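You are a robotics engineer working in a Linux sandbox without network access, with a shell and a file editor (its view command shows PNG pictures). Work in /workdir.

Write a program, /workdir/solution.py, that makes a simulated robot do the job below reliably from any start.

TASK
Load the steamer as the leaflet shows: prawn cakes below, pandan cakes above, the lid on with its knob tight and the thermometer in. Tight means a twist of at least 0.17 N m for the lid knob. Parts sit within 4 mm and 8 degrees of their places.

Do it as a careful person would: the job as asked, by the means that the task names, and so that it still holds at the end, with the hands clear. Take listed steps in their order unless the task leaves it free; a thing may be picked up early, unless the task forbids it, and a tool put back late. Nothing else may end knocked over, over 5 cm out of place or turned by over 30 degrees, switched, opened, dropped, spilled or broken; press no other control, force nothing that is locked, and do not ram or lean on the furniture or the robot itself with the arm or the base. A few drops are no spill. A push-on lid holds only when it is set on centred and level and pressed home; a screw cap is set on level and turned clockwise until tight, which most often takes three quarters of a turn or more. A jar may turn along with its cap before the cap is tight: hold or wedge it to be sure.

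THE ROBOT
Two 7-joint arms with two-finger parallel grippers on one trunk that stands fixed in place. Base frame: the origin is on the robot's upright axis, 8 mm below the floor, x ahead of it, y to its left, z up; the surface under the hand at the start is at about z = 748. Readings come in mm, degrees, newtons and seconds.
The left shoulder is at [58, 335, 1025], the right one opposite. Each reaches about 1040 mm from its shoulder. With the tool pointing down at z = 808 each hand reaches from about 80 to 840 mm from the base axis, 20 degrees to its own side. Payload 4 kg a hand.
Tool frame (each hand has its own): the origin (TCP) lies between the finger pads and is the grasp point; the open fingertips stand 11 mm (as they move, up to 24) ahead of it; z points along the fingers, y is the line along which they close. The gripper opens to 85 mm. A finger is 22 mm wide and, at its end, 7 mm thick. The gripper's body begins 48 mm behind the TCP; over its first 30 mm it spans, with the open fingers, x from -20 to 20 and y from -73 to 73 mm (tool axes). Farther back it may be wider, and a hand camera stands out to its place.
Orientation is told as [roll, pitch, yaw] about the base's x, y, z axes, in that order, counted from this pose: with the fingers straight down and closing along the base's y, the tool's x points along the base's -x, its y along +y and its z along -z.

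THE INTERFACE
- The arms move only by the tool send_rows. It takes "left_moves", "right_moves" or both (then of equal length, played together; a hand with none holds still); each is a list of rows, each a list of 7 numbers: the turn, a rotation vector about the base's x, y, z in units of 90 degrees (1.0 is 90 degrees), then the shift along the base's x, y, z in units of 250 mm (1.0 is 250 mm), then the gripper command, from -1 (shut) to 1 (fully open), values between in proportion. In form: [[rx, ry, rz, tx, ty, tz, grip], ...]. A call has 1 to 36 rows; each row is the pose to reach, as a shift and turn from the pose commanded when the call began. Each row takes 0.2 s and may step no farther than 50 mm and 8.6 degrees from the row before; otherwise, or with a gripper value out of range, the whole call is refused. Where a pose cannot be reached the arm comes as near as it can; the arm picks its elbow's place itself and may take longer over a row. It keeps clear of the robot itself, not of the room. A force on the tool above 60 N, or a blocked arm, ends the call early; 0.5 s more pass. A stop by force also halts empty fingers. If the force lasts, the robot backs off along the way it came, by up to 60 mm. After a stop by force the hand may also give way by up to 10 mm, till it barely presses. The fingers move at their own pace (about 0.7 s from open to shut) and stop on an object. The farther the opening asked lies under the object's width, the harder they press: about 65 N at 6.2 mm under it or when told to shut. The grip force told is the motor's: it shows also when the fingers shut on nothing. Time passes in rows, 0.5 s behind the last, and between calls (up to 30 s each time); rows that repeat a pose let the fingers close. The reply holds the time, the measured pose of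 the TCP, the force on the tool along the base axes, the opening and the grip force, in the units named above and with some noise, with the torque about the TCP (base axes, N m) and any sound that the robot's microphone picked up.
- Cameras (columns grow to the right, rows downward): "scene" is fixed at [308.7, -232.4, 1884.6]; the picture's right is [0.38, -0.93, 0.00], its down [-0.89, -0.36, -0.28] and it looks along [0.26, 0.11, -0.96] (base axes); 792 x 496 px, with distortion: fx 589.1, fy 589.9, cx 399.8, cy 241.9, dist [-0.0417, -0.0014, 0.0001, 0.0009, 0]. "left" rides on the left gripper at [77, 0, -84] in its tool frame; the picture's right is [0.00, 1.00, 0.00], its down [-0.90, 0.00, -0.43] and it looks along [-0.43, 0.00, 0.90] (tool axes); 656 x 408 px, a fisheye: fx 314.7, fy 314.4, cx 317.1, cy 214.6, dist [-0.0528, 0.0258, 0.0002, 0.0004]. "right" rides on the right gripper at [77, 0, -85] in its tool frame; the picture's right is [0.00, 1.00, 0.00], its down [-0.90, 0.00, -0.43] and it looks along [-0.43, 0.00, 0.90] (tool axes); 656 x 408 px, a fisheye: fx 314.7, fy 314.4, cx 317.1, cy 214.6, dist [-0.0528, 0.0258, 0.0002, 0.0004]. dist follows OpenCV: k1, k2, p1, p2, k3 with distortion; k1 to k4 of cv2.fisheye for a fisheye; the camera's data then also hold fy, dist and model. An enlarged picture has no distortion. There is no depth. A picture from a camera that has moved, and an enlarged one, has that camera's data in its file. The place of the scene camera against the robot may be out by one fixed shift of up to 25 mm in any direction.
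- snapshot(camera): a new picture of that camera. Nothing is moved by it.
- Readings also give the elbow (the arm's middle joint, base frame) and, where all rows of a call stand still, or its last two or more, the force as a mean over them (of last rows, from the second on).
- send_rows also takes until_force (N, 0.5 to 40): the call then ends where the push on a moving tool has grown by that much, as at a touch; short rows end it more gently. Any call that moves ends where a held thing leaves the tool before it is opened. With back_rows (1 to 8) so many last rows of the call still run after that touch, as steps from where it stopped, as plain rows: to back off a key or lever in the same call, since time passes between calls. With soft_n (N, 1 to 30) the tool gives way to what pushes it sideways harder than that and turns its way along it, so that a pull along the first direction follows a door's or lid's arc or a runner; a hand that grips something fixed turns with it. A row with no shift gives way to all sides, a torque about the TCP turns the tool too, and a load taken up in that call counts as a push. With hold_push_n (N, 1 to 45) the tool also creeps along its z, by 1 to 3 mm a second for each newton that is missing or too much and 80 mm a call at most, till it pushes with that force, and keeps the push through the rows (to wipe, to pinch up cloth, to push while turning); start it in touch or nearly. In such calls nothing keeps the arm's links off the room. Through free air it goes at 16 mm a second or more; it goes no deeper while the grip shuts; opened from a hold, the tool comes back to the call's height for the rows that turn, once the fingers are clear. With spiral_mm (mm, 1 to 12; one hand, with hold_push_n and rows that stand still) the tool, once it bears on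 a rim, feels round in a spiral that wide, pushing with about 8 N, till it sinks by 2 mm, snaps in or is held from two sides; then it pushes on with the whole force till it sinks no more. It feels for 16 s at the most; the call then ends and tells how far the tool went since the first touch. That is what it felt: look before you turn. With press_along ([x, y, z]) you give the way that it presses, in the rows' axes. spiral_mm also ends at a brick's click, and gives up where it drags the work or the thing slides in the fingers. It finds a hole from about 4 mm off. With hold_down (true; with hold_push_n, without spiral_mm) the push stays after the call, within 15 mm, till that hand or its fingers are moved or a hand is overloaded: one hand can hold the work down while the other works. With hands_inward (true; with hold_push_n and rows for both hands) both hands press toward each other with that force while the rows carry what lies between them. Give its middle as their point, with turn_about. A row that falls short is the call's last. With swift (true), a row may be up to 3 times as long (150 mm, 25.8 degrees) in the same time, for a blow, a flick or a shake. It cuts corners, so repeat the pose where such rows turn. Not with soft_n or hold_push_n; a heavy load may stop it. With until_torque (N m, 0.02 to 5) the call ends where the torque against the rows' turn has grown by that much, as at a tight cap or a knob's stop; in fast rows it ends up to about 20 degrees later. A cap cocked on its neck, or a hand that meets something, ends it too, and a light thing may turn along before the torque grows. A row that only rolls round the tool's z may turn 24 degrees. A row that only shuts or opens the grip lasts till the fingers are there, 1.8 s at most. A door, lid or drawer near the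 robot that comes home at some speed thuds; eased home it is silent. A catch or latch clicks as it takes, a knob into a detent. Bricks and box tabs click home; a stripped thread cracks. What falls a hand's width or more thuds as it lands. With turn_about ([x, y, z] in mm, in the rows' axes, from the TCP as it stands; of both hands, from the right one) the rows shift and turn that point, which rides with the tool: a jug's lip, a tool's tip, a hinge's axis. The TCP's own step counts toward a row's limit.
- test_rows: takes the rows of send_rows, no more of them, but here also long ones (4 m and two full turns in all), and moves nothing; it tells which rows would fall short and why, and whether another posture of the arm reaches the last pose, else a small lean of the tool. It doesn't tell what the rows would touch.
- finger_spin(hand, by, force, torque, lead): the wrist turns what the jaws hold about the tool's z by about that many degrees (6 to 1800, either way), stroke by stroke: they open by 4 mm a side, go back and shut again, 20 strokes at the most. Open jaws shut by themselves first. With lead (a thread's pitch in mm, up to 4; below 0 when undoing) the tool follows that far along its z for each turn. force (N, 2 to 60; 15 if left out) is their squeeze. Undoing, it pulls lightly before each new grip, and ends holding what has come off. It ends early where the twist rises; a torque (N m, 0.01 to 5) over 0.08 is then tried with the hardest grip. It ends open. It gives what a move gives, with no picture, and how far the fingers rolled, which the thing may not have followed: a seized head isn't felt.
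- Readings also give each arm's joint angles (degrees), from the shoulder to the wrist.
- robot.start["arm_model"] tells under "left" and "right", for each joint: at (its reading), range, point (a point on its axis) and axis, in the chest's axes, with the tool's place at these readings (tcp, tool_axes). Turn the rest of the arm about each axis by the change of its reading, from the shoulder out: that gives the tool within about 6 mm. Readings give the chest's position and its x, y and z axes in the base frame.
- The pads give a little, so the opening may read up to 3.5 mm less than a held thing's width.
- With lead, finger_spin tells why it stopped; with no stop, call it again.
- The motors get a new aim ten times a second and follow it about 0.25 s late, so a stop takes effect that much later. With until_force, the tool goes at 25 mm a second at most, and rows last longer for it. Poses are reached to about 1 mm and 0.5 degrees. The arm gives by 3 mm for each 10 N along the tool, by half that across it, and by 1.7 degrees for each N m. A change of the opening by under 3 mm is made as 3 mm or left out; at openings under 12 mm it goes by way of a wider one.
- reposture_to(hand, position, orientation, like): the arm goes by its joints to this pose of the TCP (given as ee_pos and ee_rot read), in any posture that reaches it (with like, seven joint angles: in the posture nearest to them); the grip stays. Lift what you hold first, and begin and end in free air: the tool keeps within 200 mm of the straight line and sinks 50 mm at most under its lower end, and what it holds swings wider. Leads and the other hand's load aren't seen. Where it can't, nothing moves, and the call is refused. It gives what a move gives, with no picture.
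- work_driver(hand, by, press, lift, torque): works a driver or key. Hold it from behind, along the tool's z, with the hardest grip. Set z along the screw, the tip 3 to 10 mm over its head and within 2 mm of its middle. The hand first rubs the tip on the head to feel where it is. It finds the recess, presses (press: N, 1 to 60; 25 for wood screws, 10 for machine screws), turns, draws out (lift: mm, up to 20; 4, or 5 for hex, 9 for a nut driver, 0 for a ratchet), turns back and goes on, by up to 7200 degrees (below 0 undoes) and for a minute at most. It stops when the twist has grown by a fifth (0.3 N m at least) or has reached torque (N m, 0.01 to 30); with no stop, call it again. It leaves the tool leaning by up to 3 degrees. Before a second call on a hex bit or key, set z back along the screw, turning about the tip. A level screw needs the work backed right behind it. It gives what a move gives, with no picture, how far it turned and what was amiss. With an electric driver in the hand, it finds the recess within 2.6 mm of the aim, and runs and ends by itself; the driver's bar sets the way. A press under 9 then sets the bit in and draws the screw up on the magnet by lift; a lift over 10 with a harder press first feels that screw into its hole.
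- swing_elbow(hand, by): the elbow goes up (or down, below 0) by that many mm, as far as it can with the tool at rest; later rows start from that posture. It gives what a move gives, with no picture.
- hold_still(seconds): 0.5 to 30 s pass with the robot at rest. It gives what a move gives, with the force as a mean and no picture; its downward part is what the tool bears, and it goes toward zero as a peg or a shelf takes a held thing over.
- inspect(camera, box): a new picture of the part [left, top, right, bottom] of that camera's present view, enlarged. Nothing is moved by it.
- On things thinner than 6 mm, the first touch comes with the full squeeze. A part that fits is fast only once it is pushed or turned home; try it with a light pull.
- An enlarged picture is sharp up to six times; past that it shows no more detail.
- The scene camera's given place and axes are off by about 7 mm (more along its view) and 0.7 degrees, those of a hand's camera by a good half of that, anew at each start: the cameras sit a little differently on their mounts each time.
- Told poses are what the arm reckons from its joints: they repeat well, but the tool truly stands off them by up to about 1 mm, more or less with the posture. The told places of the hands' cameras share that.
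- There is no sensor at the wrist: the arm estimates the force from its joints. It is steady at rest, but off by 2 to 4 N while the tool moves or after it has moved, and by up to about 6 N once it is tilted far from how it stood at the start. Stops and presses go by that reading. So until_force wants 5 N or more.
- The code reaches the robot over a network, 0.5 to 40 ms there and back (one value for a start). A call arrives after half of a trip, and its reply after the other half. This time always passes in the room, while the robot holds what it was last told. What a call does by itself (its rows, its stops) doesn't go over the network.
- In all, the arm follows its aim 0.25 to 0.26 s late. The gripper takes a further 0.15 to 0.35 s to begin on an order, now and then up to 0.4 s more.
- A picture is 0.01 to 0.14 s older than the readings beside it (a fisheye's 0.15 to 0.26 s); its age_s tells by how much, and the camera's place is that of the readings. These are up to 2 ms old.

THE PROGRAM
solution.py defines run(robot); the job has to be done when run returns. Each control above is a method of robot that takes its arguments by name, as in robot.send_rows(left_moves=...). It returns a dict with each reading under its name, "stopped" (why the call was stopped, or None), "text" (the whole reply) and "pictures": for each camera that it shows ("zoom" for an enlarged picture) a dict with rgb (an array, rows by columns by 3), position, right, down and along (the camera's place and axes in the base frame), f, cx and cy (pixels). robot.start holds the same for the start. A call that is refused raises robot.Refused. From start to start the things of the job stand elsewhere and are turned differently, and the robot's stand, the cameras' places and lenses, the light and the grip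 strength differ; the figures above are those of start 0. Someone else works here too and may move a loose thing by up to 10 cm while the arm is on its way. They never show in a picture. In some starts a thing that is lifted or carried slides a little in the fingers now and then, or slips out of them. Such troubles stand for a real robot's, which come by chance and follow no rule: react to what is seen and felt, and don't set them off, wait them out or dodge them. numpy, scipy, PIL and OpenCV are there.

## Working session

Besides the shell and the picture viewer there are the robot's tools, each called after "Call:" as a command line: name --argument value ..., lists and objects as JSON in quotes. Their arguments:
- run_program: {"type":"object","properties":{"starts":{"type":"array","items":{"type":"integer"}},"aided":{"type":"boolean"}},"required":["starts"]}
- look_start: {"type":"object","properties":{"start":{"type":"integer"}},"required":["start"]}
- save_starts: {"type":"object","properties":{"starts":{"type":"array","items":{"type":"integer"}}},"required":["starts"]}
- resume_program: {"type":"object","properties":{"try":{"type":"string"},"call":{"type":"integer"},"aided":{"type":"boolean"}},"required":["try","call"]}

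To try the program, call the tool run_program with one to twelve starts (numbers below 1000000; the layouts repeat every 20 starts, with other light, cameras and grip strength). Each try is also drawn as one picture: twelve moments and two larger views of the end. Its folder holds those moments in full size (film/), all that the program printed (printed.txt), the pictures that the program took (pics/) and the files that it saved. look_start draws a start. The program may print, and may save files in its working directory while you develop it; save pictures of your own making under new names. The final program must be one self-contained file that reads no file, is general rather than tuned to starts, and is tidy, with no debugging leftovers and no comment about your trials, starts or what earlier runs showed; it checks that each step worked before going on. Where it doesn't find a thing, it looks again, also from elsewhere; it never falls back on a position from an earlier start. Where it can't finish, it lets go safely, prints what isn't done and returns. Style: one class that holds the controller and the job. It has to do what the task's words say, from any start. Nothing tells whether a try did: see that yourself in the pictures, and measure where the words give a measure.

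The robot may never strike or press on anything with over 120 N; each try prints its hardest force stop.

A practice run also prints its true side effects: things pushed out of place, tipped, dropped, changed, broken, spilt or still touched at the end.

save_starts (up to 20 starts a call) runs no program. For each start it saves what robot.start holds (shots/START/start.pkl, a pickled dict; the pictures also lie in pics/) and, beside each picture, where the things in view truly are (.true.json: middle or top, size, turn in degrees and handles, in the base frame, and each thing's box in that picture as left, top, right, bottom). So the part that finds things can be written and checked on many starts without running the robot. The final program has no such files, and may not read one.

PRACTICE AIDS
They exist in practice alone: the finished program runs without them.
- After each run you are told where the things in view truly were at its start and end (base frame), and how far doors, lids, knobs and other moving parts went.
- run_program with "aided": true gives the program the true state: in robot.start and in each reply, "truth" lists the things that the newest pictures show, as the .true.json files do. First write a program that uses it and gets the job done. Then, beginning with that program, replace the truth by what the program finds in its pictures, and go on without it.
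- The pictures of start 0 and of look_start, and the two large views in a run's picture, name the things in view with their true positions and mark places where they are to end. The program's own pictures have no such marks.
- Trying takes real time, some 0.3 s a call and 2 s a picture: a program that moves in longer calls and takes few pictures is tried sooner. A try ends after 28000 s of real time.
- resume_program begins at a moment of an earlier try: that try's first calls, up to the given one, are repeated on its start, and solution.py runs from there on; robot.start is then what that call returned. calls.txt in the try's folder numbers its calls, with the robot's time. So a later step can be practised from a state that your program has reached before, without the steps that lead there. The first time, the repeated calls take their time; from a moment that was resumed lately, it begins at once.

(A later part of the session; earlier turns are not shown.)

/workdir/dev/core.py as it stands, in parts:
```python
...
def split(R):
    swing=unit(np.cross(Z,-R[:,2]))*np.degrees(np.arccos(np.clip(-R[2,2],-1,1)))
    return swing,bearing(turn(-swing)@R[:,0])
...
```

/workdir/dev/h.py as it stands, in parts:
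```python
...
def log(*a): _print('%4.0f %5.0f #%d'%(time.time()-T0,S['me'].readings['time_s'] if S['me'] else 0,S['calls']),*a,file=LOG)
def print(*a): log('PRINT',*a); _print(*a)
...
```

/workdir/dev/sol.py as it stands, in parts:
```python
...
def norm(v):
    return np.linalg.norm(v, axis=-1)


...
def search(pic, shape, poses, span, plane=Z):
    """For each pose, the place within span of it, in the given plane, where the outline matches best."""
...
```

```bash
cd /workdir/dev; export OMP_NUM_THREADS=1; awk '/STEP 9/{f=1} /STEP 11/{f=0} f' ../runs/075_start609/log.txt | grep -v PIC | sed -e 's/ j \[[^]]*\]//' -e 's/^ *[0-9]* *[0-9]* //' | cut -c1-175 | awk 'NR<22 || NR>50'; echo; awk '/STEP 11/{f=1} f' ../runs/075_start602/log.txt | grep -E "gauge_in|in_fingers|seat|release" | sed -e 's/ j \[[^]]*\]//' | cut -c1-170; echo; awk '/STEP 8/{f=1} /STEP 9/{f=0} f' ../runs/075_start203/log.txt | grep -E "fit |locate|PRINT" | grep -v fit_turned| cut -c1-150
```

```text
#290 STEP 9 tighten
#291 r unwind<make_ready [ 519.5 -219.9 1110.2] h0 l0 e [-0.5  0.1  0.2] 0.5 F [1.2 1.8 0.1] M0.05 o 85.1 0.1  
#293 r travel<look_down [ 577.9  -77.6 1059.5] h26 l25 e [ 0.4  0.7 -0.5] 0.3 F [ 0.4 -0.9  1.6] M0.17 o 85.1 0.1  
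#294     fit fit_turned steamer lid [606.2 -65.1 883.5] yaw 0.0 tilt 0.1 score 0.73 ERR [ 1.2 -0.1  0.5] yaw 85.0 ttilt 0
#294     locate look_at_large steamer lid [606.  -64.8 883.2] yaw -84.2 tilt 0.7 score 0.82 ERR [1.  0.6 0.2] yaw 0.8 ttilt 0
#294     fit fit_turned steamer lid [606.  -64.9 883.4] yaw 0.2 tilt 0.6 score 0.70 ERR [0.9 0.4 0.4] yaw 85.2 ttilt 0
#295 r travel<park [ 519.9 -477.7  978.4] h0 l0 e [-0.1 -0.1 -0.2] 0.2 F [1.8 0.  0.5] M0.07 o 85.1 0.0  
#296 l travel<tighten [599.1 -59.8 978.1] h-136 l0 e [-0.3  0.3  0. ] 0.2 F [-0.4  0.1  1.6] M-0.11 o 47.5 0.0  
#297 l round_knob<knob_offset [605.9 -64.5 978.3] h-136 l0 e [-0.1  0.4  0.2] 0.1 F [-0.8  0.   1.8] M-0.16 o 47.5 0.0   GIVE [0.  0.3] 0.7 S0
#298     fit knob_offset lid knob [603.2 -67.7 927.1] yaw 0.0 tilt 0.0 score 0.64 ERR [-1.8 -2.7  0.1] yaw 0.0 ttilt 0
#300 l round_knob<knob_offset [605.5 -64.9 978.1] h64 l0 e [-0.5 -0.   0. ] 0.2 F [-0.5  0.5  0.4] M-0.13 o 47.5 0.0   GIVE [0.  0.2] 0.6 S0
#301     fit knob_offset lid knob [605.9 -65.4 927.1] yaw 0.0 tilt 0.0 score 0.88 ERR [ 0.9 -0.4  0.1] yaw 0.0 ttilt 0
#302 r travel<hold_lid [ 613.2 -131.2  951.2] h-84 l55 e [ 0.4  0.5 -0.8] 0.3 F [ 3.1 -1.9  0.6] M0.54 o 23.6 0.0  
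#303 r move<hold_lid [ 613.  -131.5  929.5] h-84 l55 e [ 0.2  0.2 -0.5] 0.2 F [ 3.7 -3.4  1.6] M0.57 o 23.6 0.1  
#304 r move<set_opening [ 613.  -131.6  929.6] h-84 l55 e [ 0.2  0.1 -0.4] 0.2 F [ 3.  -2.6  1.1] M0.47 o 18.6 0.1  
#305 r move<set_opening [ 612.7 -131.6  929.7] h-84 l55 e [-0.1  0.1 -0.3] 0.3 F [ 3.  -2.4  0.7] M0.39 o 16.0 23.0  
#306 r move<hold_lid [ 612.5 -131.4  931.4] h-84 l55 e [-0.3  0.3 -2.1] 0.4 F [ 3.7 -2.1 -2.2] M0.45 o 16.0 22.6  
#307 r move<set_opening [ 612.7 -131.4  932.6] h-84 l55 e [-0.1  0.3 -0.9] 0.4 F [ 4.1 -1.1 -3.2] M0.47 o 16.0 76.8  
#308 r move<hold_lid [ 613.5 -131.8  931.8] h-84 l55 e [ 0.1  0.6 -1.7] 0.6 F [ 3.4 -0.6 -1.9] M0.49 o 16.0 76.2  
#309 l round_knob<tighten [604.8 -66.8 959.9] h64 l0 e [-0.4  0.4 -0.2] 0.3 F [-1.5 -0.2  2.5] M-0.11 o 47.5 0.2   GIVE [0.  0.7] 3.2 S0
#310 l move<set_opening [605.5 -66.8 960.2] h64 l0 e [0.3 0.4 0.1] 0.2 F [ 0.3 -0.6  2.4] M-0.08 o 34.6 27.7  
#354 r move<set_opening [ 613.3 -131.7  931.7] h-84 l55 e [-0.1  0.7 -1.8] 0.6 F [ 4.  -2.  -0.1] M0.59 o 19.4 0.0  
#355 l round_knob<turn_by_feel [605.1 -66.4 954.9] h60 l0 e [-0.1  0.7 -0.8] 0.3 F [-0.5 -0.1  0.8] M-0.10 o 35.0 73.1   GIVE [-0.2  0.7] 4.1 S1400
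#356 l round_knob<turn_by_feel [605.5 -67.9 955. ] h56 l0 e [ 0.3 -0.2 -0.7] 0.4 F [-0.1 -0.7  0.7] M-0.04 o 35.0 73.1   GIVE [-0.2  0.7] 4.1 S1404
#357 l round_knob<turn_by_feel [604.7 -67.3 954.2] h52 l0 e [-0.3 -0.1 -1.5] 0.3 F [-0.8  0.2  0.7] M0.00 o 35.0 72.6   GIVE [-0.5  0.5] 3.3 S1408
#358 l round_knob<turn_by_feel [604.9 -66.8 955.9] h49 l0 e [-0.4  0.4  0.3] 0.4 F [-0.1 -0.9  0. ] M-0.12 o 35.0 72.4   GIVE [-0.6  0.7] 2.9 S1412
#359 l round_knob<turn_by_feel [605.7 -66.7 955.3] h45 l0 e [ 0.2  0.8 -0.3] 0.4 F [0.5 0.3 0.9] M0.08 o 35.0 72.4   GIVE [-0.9  0.7] 2.4 S1415
#360 l round_knob<turn_by_feel [605.  -66.8 955.7] h42 l0 e [-0.1  1.   0.1] 0.5 F [0.8 0.7 0. ] M-0.06 o 35.0 73.1   GIVE [-0.8  0.7] 2.0 S1418
#361 l round_knob<turn_by_feel [605.4 -67.4 955.5] h39 l0 e [ 0.2  0.7 -0.1] 0.5 F [0.8 1.4 1.2] M-0.07 o 35.0 72.8   GIVE [-0.9  0.3] 1.1 S1421
#362 l round_knob<turn_by_feel [605.1 -67.4 955.5] h36 l0 e [ 0.1  0.6 -0.1] 0.4 F [1.9 0.1 1.7] M0.16 o 35.0 72.4   GIVE [-1.1  0.6] 0.6 S1425
#363 l round_knob<turn_by_feel [605.3 -67.3 955.8] h33 l0 e [0.2 0.5 0.2] 0.4 F [2.2 0.3 1.6] M0.10 o 35.0 72.9   GIVE [-1.1  0.6] 0.4 S1428
#364 l round_knob<turn_by_feel [605.9 -67.  955.6] h30 l0 e [0.9 0.8 0. ] 0.4 F [ 2.4 -0.6  0.7] M-0.03 o 35.0 72.5   GIVE [-1.4  1. ] 1.1 S1431
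#365 l round_knob<turn_by_feel [605.  -67.2 955.6] h28 l0 e [0.5 0.7 0. ] 0.7 F [ 1.9 -0.3  0.9] M0.13 o 35.0 73.4   GIVE [-1.6  0.9] 0.3 S1434
#366 l round_knob<turn_by_feel [604.9 -67.5 955.7] h25 l0 e [0.3 0.4 0.1] 0.6 F [3.3 0.1 0.9] M0.20 o 35.0 72.7   GIVE [-1.5  0.7] 0.8 S1436
#367 l round_knob<turn_by_feel [606.3 -67.  955.7] h23 l0 e [1.6 0.7 0.1] 0.4 F [ 2.8 -0.9  1. ] M0.11 o 35.0 73.3   GIVE [-1.9  1.3] -0.6 S1439
#368 l round_knob<turn_by_feel [606.3 -66.8 955.7] h21 l0 e [2.4 1.1 0.1] 1.0 F [ 5.6 -0.2  0.8] M0.28 o 35.0 72.4   GIVE [-3.   1.9] -3.9 S1441
#369 l round_knob<turn_by_feel [605.3 -66.9 955.6] h25 l0 e [0.1 0.3 0. ] 0.4 F [ 1.  -0.6  0.8] M0.03 o 35.0 72.6   GIVE [-1.   1.3] 1.7 S1443
#370 r move<set_opening [ 613.5 -131.6  931.4] h-84 l55 e [ 0.1  0.8 -2.1] 0.7 F [ 2.7 -1.6  0. ] M0.41 o 36.5 0.1  
#371 l round_knob<tighten [605.1 -66.8 956.2] h26 l0 e [-0.1  0.4  0.1] 0.4 F [-1.9  0.   0.7] M0.00 o 35.0 72.5   GIVE [0.  0.8] 2.6 S1439
#372 l move<tighten [604.8 -66.8 954.6] h26 l0 e [-0.4  0.4  0.5] 0.2 F [-1.4 -0.2  0.5] M-0.10 o 35.0 73.5  
#373 l move<set_opening [604.6 -67.  953.1] h26 l0 e [-0.6  0.2 -1. ] 0.2 F [-1.1 -0.6  0.5] M0.04 o 43.7 0.0  
#374 l move<tighten [604.3 -66.6 973.4] h26 l0 e [-0.9  0.6 -0.7] 0.2 F [-0.6 -0.8  0.5] M-0.17 o 43.7 0.1  
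#375 r move<tighten [ 613.1 -132.2  952.8] h-84 l55 e [-0.3  0.2 -0.7] 0.3 F [ 2.6 -2.7 -0.7] M0.23 o 36.5 0.2  
#375 STEP 10 straighten_lid
#376 l travel<park [519.3 342.6 978.3] h0 l0 e [-0.7  0.2 -0.3] 0.3 F [-0.8 -0.5  0.7] M0.01 o 43.7 0.1  
#377 r unwind<make_ready [ 520.1 -219.7 1109.6] h0 l0 e [ 0.1  0.3 -0.4] 0.3 F [1.1 0.8 0. ] M0.00 o 36.5 0.0  
#379 r travel<look_down [ 576.8  -79.  1060.5] h26 l25 e [-0.5  0.   0.5] 0.2 F [ 0.6 -1.5  2. ] M0.23 o 85.1 0.1  
#380     fit fit_turned steamer lid [606.1 -65.4 883.4] yaw 0.0 tilt 0.3 score 0.73 ERR [1.2 0.5 0.4] yaw 84.0 ttilt 0
#380     locate look_at_large steamer lid [606.  -65.4 883.3] yaw -84.2 tilt 0.2 score 0.87 ERR [1.1 0.6 0.3] yaw -0.2 ttilt 0
#380     fit fit_turned steamer lid [606.  -65.4 883.4] yaw 0.2 tilt 0.3 score 0.73 ERR [1.2 0.5 0.4] yaw 84.2 ttilt 0
#381 r travel<straighten_lid [605.5 -65.8 979. ] h15 l0 e [-0.4 -0.6  0.9] 0.2 F [ 0.3 -0.7  0.3] M0.07 o 48.3 0.0  
#382 r move<straighten_lid [605.5 -65.6 954.3] h15 l0 e [-0.4 -0.4  0.2] 0.2 F [ 0.2 -0.8  0.4] M0.19 o 48.3 0.0  
#383 r move<set_opening [605.6 -65.7 954.6] h15 l0 e [-0.3 -0.5  0.5] 0.2 F [ 0.6 -1.1  1.4] M0.18 o 35.0 26.8  
#384 r move<straighten_lid [605.5 -65.7 955.7] h15 l0 e [-0.4 -0.5 -1.4] 0.2 F [ 1.2  0.5 -4.3] M0.13 o 35.0 26.6  
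#385 r move<straighten_lid [606.  -68.6 956.8] h15 l0 e [-0.4  0.7 -0.8] 0.2 F [ 0.9  2.7 -4.7] M0.11 o 35.0 26.0  
#386 r move<straighten_lid [606.1 -68.4 956.6] h15 l0 e [-0.  -0.3 -1. ] 0.2 F [ 0.4  2.  -4.3] M0.12 o 35.0 26.2  
#387 r move<straighten_lid [606.2 -68.4 954.9] h15 l0 e [ 0.1 -0.3 -0.9] 0.2 F [ 0.3 -0.3 -3.9] M0.11 o 35.0 26.2  
#388 r move<set_opening [605.5 -68.4 956.7] h15 l0 e [-0.6 -0.3  0.9] 0.2 F [-0.2 -0.2  0.8] M0.02 o 47.5 0.0  
#389 r move<release [605.6 -68.3 992.7] h15 l0 e [-0.5 -0.2  0.9] 0.2 F [ 0.5 -0.4  0.6] M-0.02 o 47.5 0.0  
#390 r travel<look_down [ 576.4  -81.9 1060.8] h26 l25 e [-1.2 -0.3  0.8] 0.4 F [ 1.7 -0.5 -0.4] M-0.04 o 85.1 0.1  
#391     fit fit_turned steamer lid [606.5 -68.2 883.1] yaw -0.0 tilt 0.3 score 0.71 ERR [1.7 0.8 0.1] yaw 85.0 ttilt 0
#391     locate look_at_large steamer lid [606.5 -68.1 882.9] yaw -84.6 tilt 0.3 score 0.85 ERR [ 1.6  0.9 -0.1] yaw 0.4 ttilt 0
#391     fit fit_turned steamer lid [606.5 -68.1 883.1] yaw 0.2 tilt 0.3 score 0.72 ERR [1.6 0.9 0.1] yaw 85.2 ttilt 0

 960   718 #396 r move<release [ 634.5 -345.7  793.3] h58 l45 e [-0.6  0.3 -0.1] 0.2 F [-1.2 -2.3 -0.7] M-0.15 o 42.0 0.1  
1017   770 #413     fit in_fingers thermometer [ 516.5 -125.5  959.9] yaw 96.2 tilt 0.3 score 0.82 ERR [ 0.4  0.6 -1.1] yaw 0.0 ttilt 0
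1017   770 #413     fit in_fingers thermometer [ 516.5 -125.5  960. ] yaw 96.2 tilt 0.3 score 0.82 ERR [ 0.4  0.6 -1. ] yaw 0.0 ttilt 0
1018   771 #414 r move<seat [ 515.8 -138.   956.9] h96 l65 e [-0.2  0.3 -0.5] 0.3 F [-1.5 -4.2  0.1] M-0.05 o 32.9 49.0  
1022   774 #415 r move<seat [ 516.2 -137.8  923.2] h96 l65 e [0.2 0.5 1.8] 0.4 F [ 0.  -3.7  3.9] M0.09 o 32.9 49.5  
1025   777 #417 r move<release [ 516.6 -138.8  956.9] h96 l65 e [ 0.6 -0.5 -0.5] 0.5 F [-1.1 -2.  -0.2] M-0.41 o 42.3 0.0  
1027   780 #419 PIC 114 right gauge_in
1028   780 #419     fit gauge_in thermometer [ 514.8 -123.7  912.4] yaw 0.0 tilt 0.0 score 0.78 ERR [ 0.8  2.3 -4.6] yaw 0.0 ttilt 0
1055   804 #430 PIC 118 right gauge_in
1055   804 #430     fit gauge_in thermometer [ 515.1 -126.   917.8] yaw 0.0 tilt 0.0 score 0.80 ERR [1.1 0.  0.8] yaw 0.0 ttilt 0

1218   799 #346     locate likely_places lid knob [ 712.3 -334.8  737.4] yaw 0.0 tilt 0.0 score 0.86 ERR [-0.7  0.2  0.4] yaw 0.0 ttilt 0
1218   799 #346     locate likely_places lid knob [ 792.9 -693.3  737.4] yaw 0.0 tilt 0.0 score 0.00 ERR [  79.9 -358.3    0.4] yaw 0.0 ttilt 0
1219   799 #347     locate likely_places lid knob [ 711.6 -335.5  737.4] yaw 0.0 tilt 0.0 score 0.91 ERR [-1.4 -0.5  0.4] yaw 0.0 ttilt 0
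1221   802 #349     locate look_at_small lid knob [ 711.7 -335.2  737.4] yaw 0.0 tilt 0.0 score 0.89 ERR [-1.3 -0.2  0.4] yaw 0.0 ttilt 0
1224   806 #351     fit look_at_small lid knob [ 711.9 -334.9  737.4] yaw -0.0 tilt 0.0 score 0.94 ERR [-1.1  0.1  0.4] yaw 0.0 ttilt 0
1228   809 #354     fit grasp lid knob [ 702.3 -335.3  737.4] yaw 0.0 tilt 0.0 score 0.10 ERR [37.3 15.7  0.4] yaw 0.0 ttilt 0
1228   809 #354 PRINT Setback: the knob is not where it was
1235   819 #360     locate look_at_large steamer lid [469.4  -5.7 881.4] yaw -88.0 tilt 0.3 score 0.87 ERR [-0.6  0.4  0.4] yaw -0.0 ttilt 0
1241   827 #362     locate look_at_small lid knob [ 709.5 -331.6  737.4] yaw 0.0 tilt 0.0 score 0.25 ERR [44.5 19.4  0.4] yaw 0.0 ttilt 0
1243   828 #364     locate look_at_small  knob [ 702.9 -329.2  754.4] yaw 84.9 tilt 100.7 score 0.35 ERR [38.5 27.7  6.5] yaw 0.0 ttilt 0
1245   832 #366     locate likely_places lid knob [ 663.9 -351.1  737.4] yaw 0.0 tilt 0.0 score 0.74 ERR [-1.1 -0.1  0.4] yaw 0.0 ttilt 0
1245   832 #366     locate likely_places lid knob [ 795.4 -698.1  737.4] yaw 0.0 tilt 0.0 score 0.00 ERR [ 130.4 -347.1    0.4] yaw 0.0 ttilt 0
1246   832 #367     locate likely_places lid knob [ 664.3 -350.9  737.4] yaw 0.0 tilt 0.0 score 0.99 ERR [-0.7  0.1  0.4] yaw 0.0 ttilt 0
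1248   834 #369     locate look_at_small lid knob [ 663.5 -350.4  737.4] yaw 0.0 tilt 0.0 score 0.90 ERR [-1.5  0.6  0.4] yaw 0.0 ttilt 0
1251   838 #371     fit look_at_small lid knob [ 663.6 -350.2  737.4] yaw -0.0 tilt 0.0 score 0.94 ERR [-1.4  0.8  0.4] yaw 0.0 ttilt 0
1257   848 #376     fit grasp lid knob [ 664.6 -350.2  737.4] yaw 0.0 tilt 0.0 score 0.90 ERR [-0.4  0.8  0.4] yaw 0.0 ttilt 0
1265   858 #382     fit in_fingers lid knob [469.6  -5.6 951.4] yaw 36.0 tilt 0.6 score 0.80 ERR [-0.6  0.4 -0.6] yaw 0.0 ttilt 0
1265   858 #382     fit in_fingers lid knob [470.1  -5.3 951.9] yaw 36.0 tilt 1.1 score 0.84 ERR [-0.1  0.6 -0.1] yaw 0.0 ttilt 0
1266   858 #383     fit steady_top steamer lid [468.8  -5.7 881.4] yaw -88.1 tilt 0.0 score 0.75 ERR [-1.2  0.3  0.4] yaw -0.1 ttilt 0
1276   867 #389     locate look_at_large steamer lid [469.1  -9.8 883.4] yaw -87.5 tilt 7.4 score 0.57 ERR [-0.  -6.1  2.2] yaw 0.5 ttilt 0
1280   867 #390     locate examine_top steamer lid [469.5  -6.4 881.4] yaw -87.9 tilt 0.0 score 0.69 ERR [0.5 0.6 0.4] yaw 0.1 ttilt 0
1283   872 #392     locate look_at_large steamer lid [466.7  -9.5 882.6] yaw -83.0 tilt 7.4 score 0.61 ERR [-4.5 -5.   1.3] yaw 5.0 ttilt 0
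1285   872 #392 PRINT Setback: the lid is not to be seen on the steamer
1293   882 #399     locate look_at_large steamer lid [470.4  -9.6 882.9] yaw -92.4 tilt 7.6 score 0.56 ERR [ 2.6 -5.8  1.7] yaw -4.4 ttilt 0
1297   882 #400     locate examine_top steamer lid [469.7  -6.4 881.4] yaw -87.9 tilt 0.0 score 0.69 ERR [0.7 0.6 0.4] yaw 0.1 ttilt 0
1300   887 #402     locate look_at_large steamer lid [467.9  -4.2 883.2] yaw -83.2 tilt 8.1 score 0.57 ERR [-2.6  6.1  1.9] yaw 4.8 ttilt 0
1302   887 #402 PRINT Setback: the lid is not to be seen on the steamer
1309   896 #408     locate look_at_large steamer lid [471.2  -5.2 882.7] yaw -93.3 tilt 7.7 score 0.64 ERR [4.6 4.2 1.5] yaw -5.3 ttilt 0
1313   896 #409     locate examine_top steamer lid [469.6  -6.5 881.4] yaw -87.8 tilt 0.0 score 0.70 ERR [0.6 0.5 0.4] yaw 0.2 ttilt 0
1317   900 #411     locate look_at_large steamer lid [470.4  -9.8 883.7] yaw -93.0 tilt 7.4 score 0.56 ERR [ 2.6 -5.9  2.5] yaw -5.0 ttilt 0
1322   906 #413     fit knob_on lid knob [467.   -6.3 928.1] yaw 0.0 tilt 0.0 score 0.71 ERR [-2.   0.7  3.1] yaw 0.0 ttilt 0
```

```bash
cd /workdir/dev; export OMP_NUM_THREADS=1; for r in 074_start228 075_start228 075_start248 075_start608 074_start8 074_start7 074_start227 074_start507 075_start607; do echo $r $(grep -E "(look_at_small|likely_places) thermometer" ../runs/$r/log.txt | awk '{for(i=1;i<=NF;i++) if($i=="score") printf "%s%s:%s ", substr($4,1,1), substr($5,1,2), $(i+1)}' | cut -c1-330); done; grep -n "^ASLANT" p2.py; cat > g6.py <<'E'
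import glob,re,sys,numpy as np
R=[]
for f in sorted(sum((glob.glob('/workdir/runs/%s*/log.txt'%a) for a in sys.argv[1:]),[])):
    E={}
    for l in open(f):
        if ' PIC ' in l: h=l.split()[-2]
        m=re.search(r'locate (?:look_at_large|look_closely) steamer (\w+) \[(.*?)\] .* score (\S+) ERR \[(.*?)\].*ttilt 0',l)
        if m and float(m[3])>.7 and (m[1]=='pot' or float(m[2].split()[2])>790): E.setdefault((h,m[1]),[]).append(np.array(m[4].split()[:2],float))
    if all(k in E for k in(('left','pot'),('right','pot'),('right','lid'),('right','tier'),('left','tier'))):
        R.append([np.mean(E[a],0)-E[b][0] for a,b in((('right','tier'),('left','pot')),(('right','tier'),('right','pot')),(('right','lid'),('left','pot')),(('right','lid'),('right','pot')),(('left','tier'),('left','pot')))])
R=np.array(R); print(len(R)); print(R.mean(0).round(2)); print(np.percentile(np.linalg.norm(R,axis=2),[50,90,100],axis=0).round(2))
E
python3 g6.py 061 062 063 064 073 074 075
```

```text
074_start228 lli:0.68 lli:0.48 lli:0.43 lli:0.42 lli:0.30 lli:0.89 lli:0.30 lli:0.19 lli:0.23 llo:0.83 flo:0.49 llo:0.83 flo:0.84 llo:0.82 flo:0.84 llo:0.82 flo:0.84 llo:0.84 flo:0.33 lli:0.40 lli:0.57 lli:0.24 lli:0.30 lli:0.78 lli:0.30 llo:0.83 flo:0.53 llo:0.82 flo:0.84 llo:0.80 flo:0.84 llo:0.53 flo:0.38 lli:0.40 lli:0.55 lli:0.30 lli:0.
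075_start228 lli:0.72 lli:0.41 lli:0.46 lli:0.40 lli:0.30 lli:0.89 lli:0.28 lli:0.25 lli:0.22 llo:0.79 flo:0.83 llo:0.83 flo:0.84 llo:0.78 flo:0.86
075_start248 lli:0.68 lli:0.44 lli:0.44 lli:0.42 lli:0.31 lli:0.30 lli:0.90 lli:0.28 lli:0.20 lli:0.21 llo:0.85 flo:0.86 llo:0.77 flo:0.76
075_start608 lli:0.70 lli:0.43 lli:0.46 lli:0.39 lli:0.32 lli:0.32 lli:0.28 lli:0.31 lli:0.91 lli:0.24 lli:0.28 lli:0.24 llo:0.85 flo:0.90
074_start8 lli:0.73 lli:0.48 lli:0.47 lli:0.41 lli:0.33 lli:0.31 lli:0.31 lli:0.42 lli:0.22 lli:0.89 lli:0.27 lli:0.22 lli:0.20 llo:0.81 flo:0.72 llo:0.80 flo:0.82 llo:0.82 flo:0.82 llo:0.78 flo:0.85
074_start7 lli:0.80 lli:0.45 lli:0.45 lli:0.56 lli:0.26 lli:0.25 lli:0.25 lli:0.33 lli:0.51 lli:0.87 lli:0.29 lli:0.37 lli:0.28 llo:0.98 flo:0.64 llo:0.98 flo:0.85 llo:0.97 flo:0.68 llo:0.76 flo:0.84
074_start227 lli:0.72 lli:0.47 lli:0.41 lli:0.53 lli:0.32 lli:0.36 lli:0.27 lli:0.52 lli:0.22 lli:0.34 lli:0.87 lli:0.31 lli:0.31 lli:0.28 llo:0.97 flo:0.86 llo:0.97 flo:0.84 llo:0.79 flo:0.86
074_start507 lli:0.65 lli:0.46 lli:0.47 lli:0.30 lli:0.25 lli:0.28 lli:0.84 lli:0.28 lli:0.28 lli:0.14 llo:0.80 flo:0.54 llo:0.80 flo:0.84 llo:0.81 flo:0.85 llo:0.72 flo:0.77
075_start607 lli:0.72 lli:0.44 lli:0.45 lli:0.63 lli:0.34 lli:0.30 lli:0.53 lli:0.26 lli:0.36 lli:0.25 lli:0.30 lli:0.75 lli:0.28 lli:0.43 lli:0.21 llo:0.82 flo:0.46 llo:0.77 flo:0.36 lli:0.41 lli:0.56 lli:0.40 lli:0.32 lli:0.41 lli:0.46 lli:0.37 lli:0.52 lli:0.44 lli:0.27 lli:0.20 llo:0.81 flo:0.45 llo:0.52 flo:0.79
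207:ASLANT = (-5, 50)                                 # leans of the hand at which the camera looks down at a slant
66
[[-0.02 -0.01]
 [-0.07  0.12]
 [-0.09  0.28]
 [-0.14  0.42]
 [-0.01 -0.13]]
[[0.95 0.6  0.96 0.67 0.71]
 [1.71 1.16 1.7  1.45 1.17]
 [2.49 3.26 2.88 2.82 1.63]]
```

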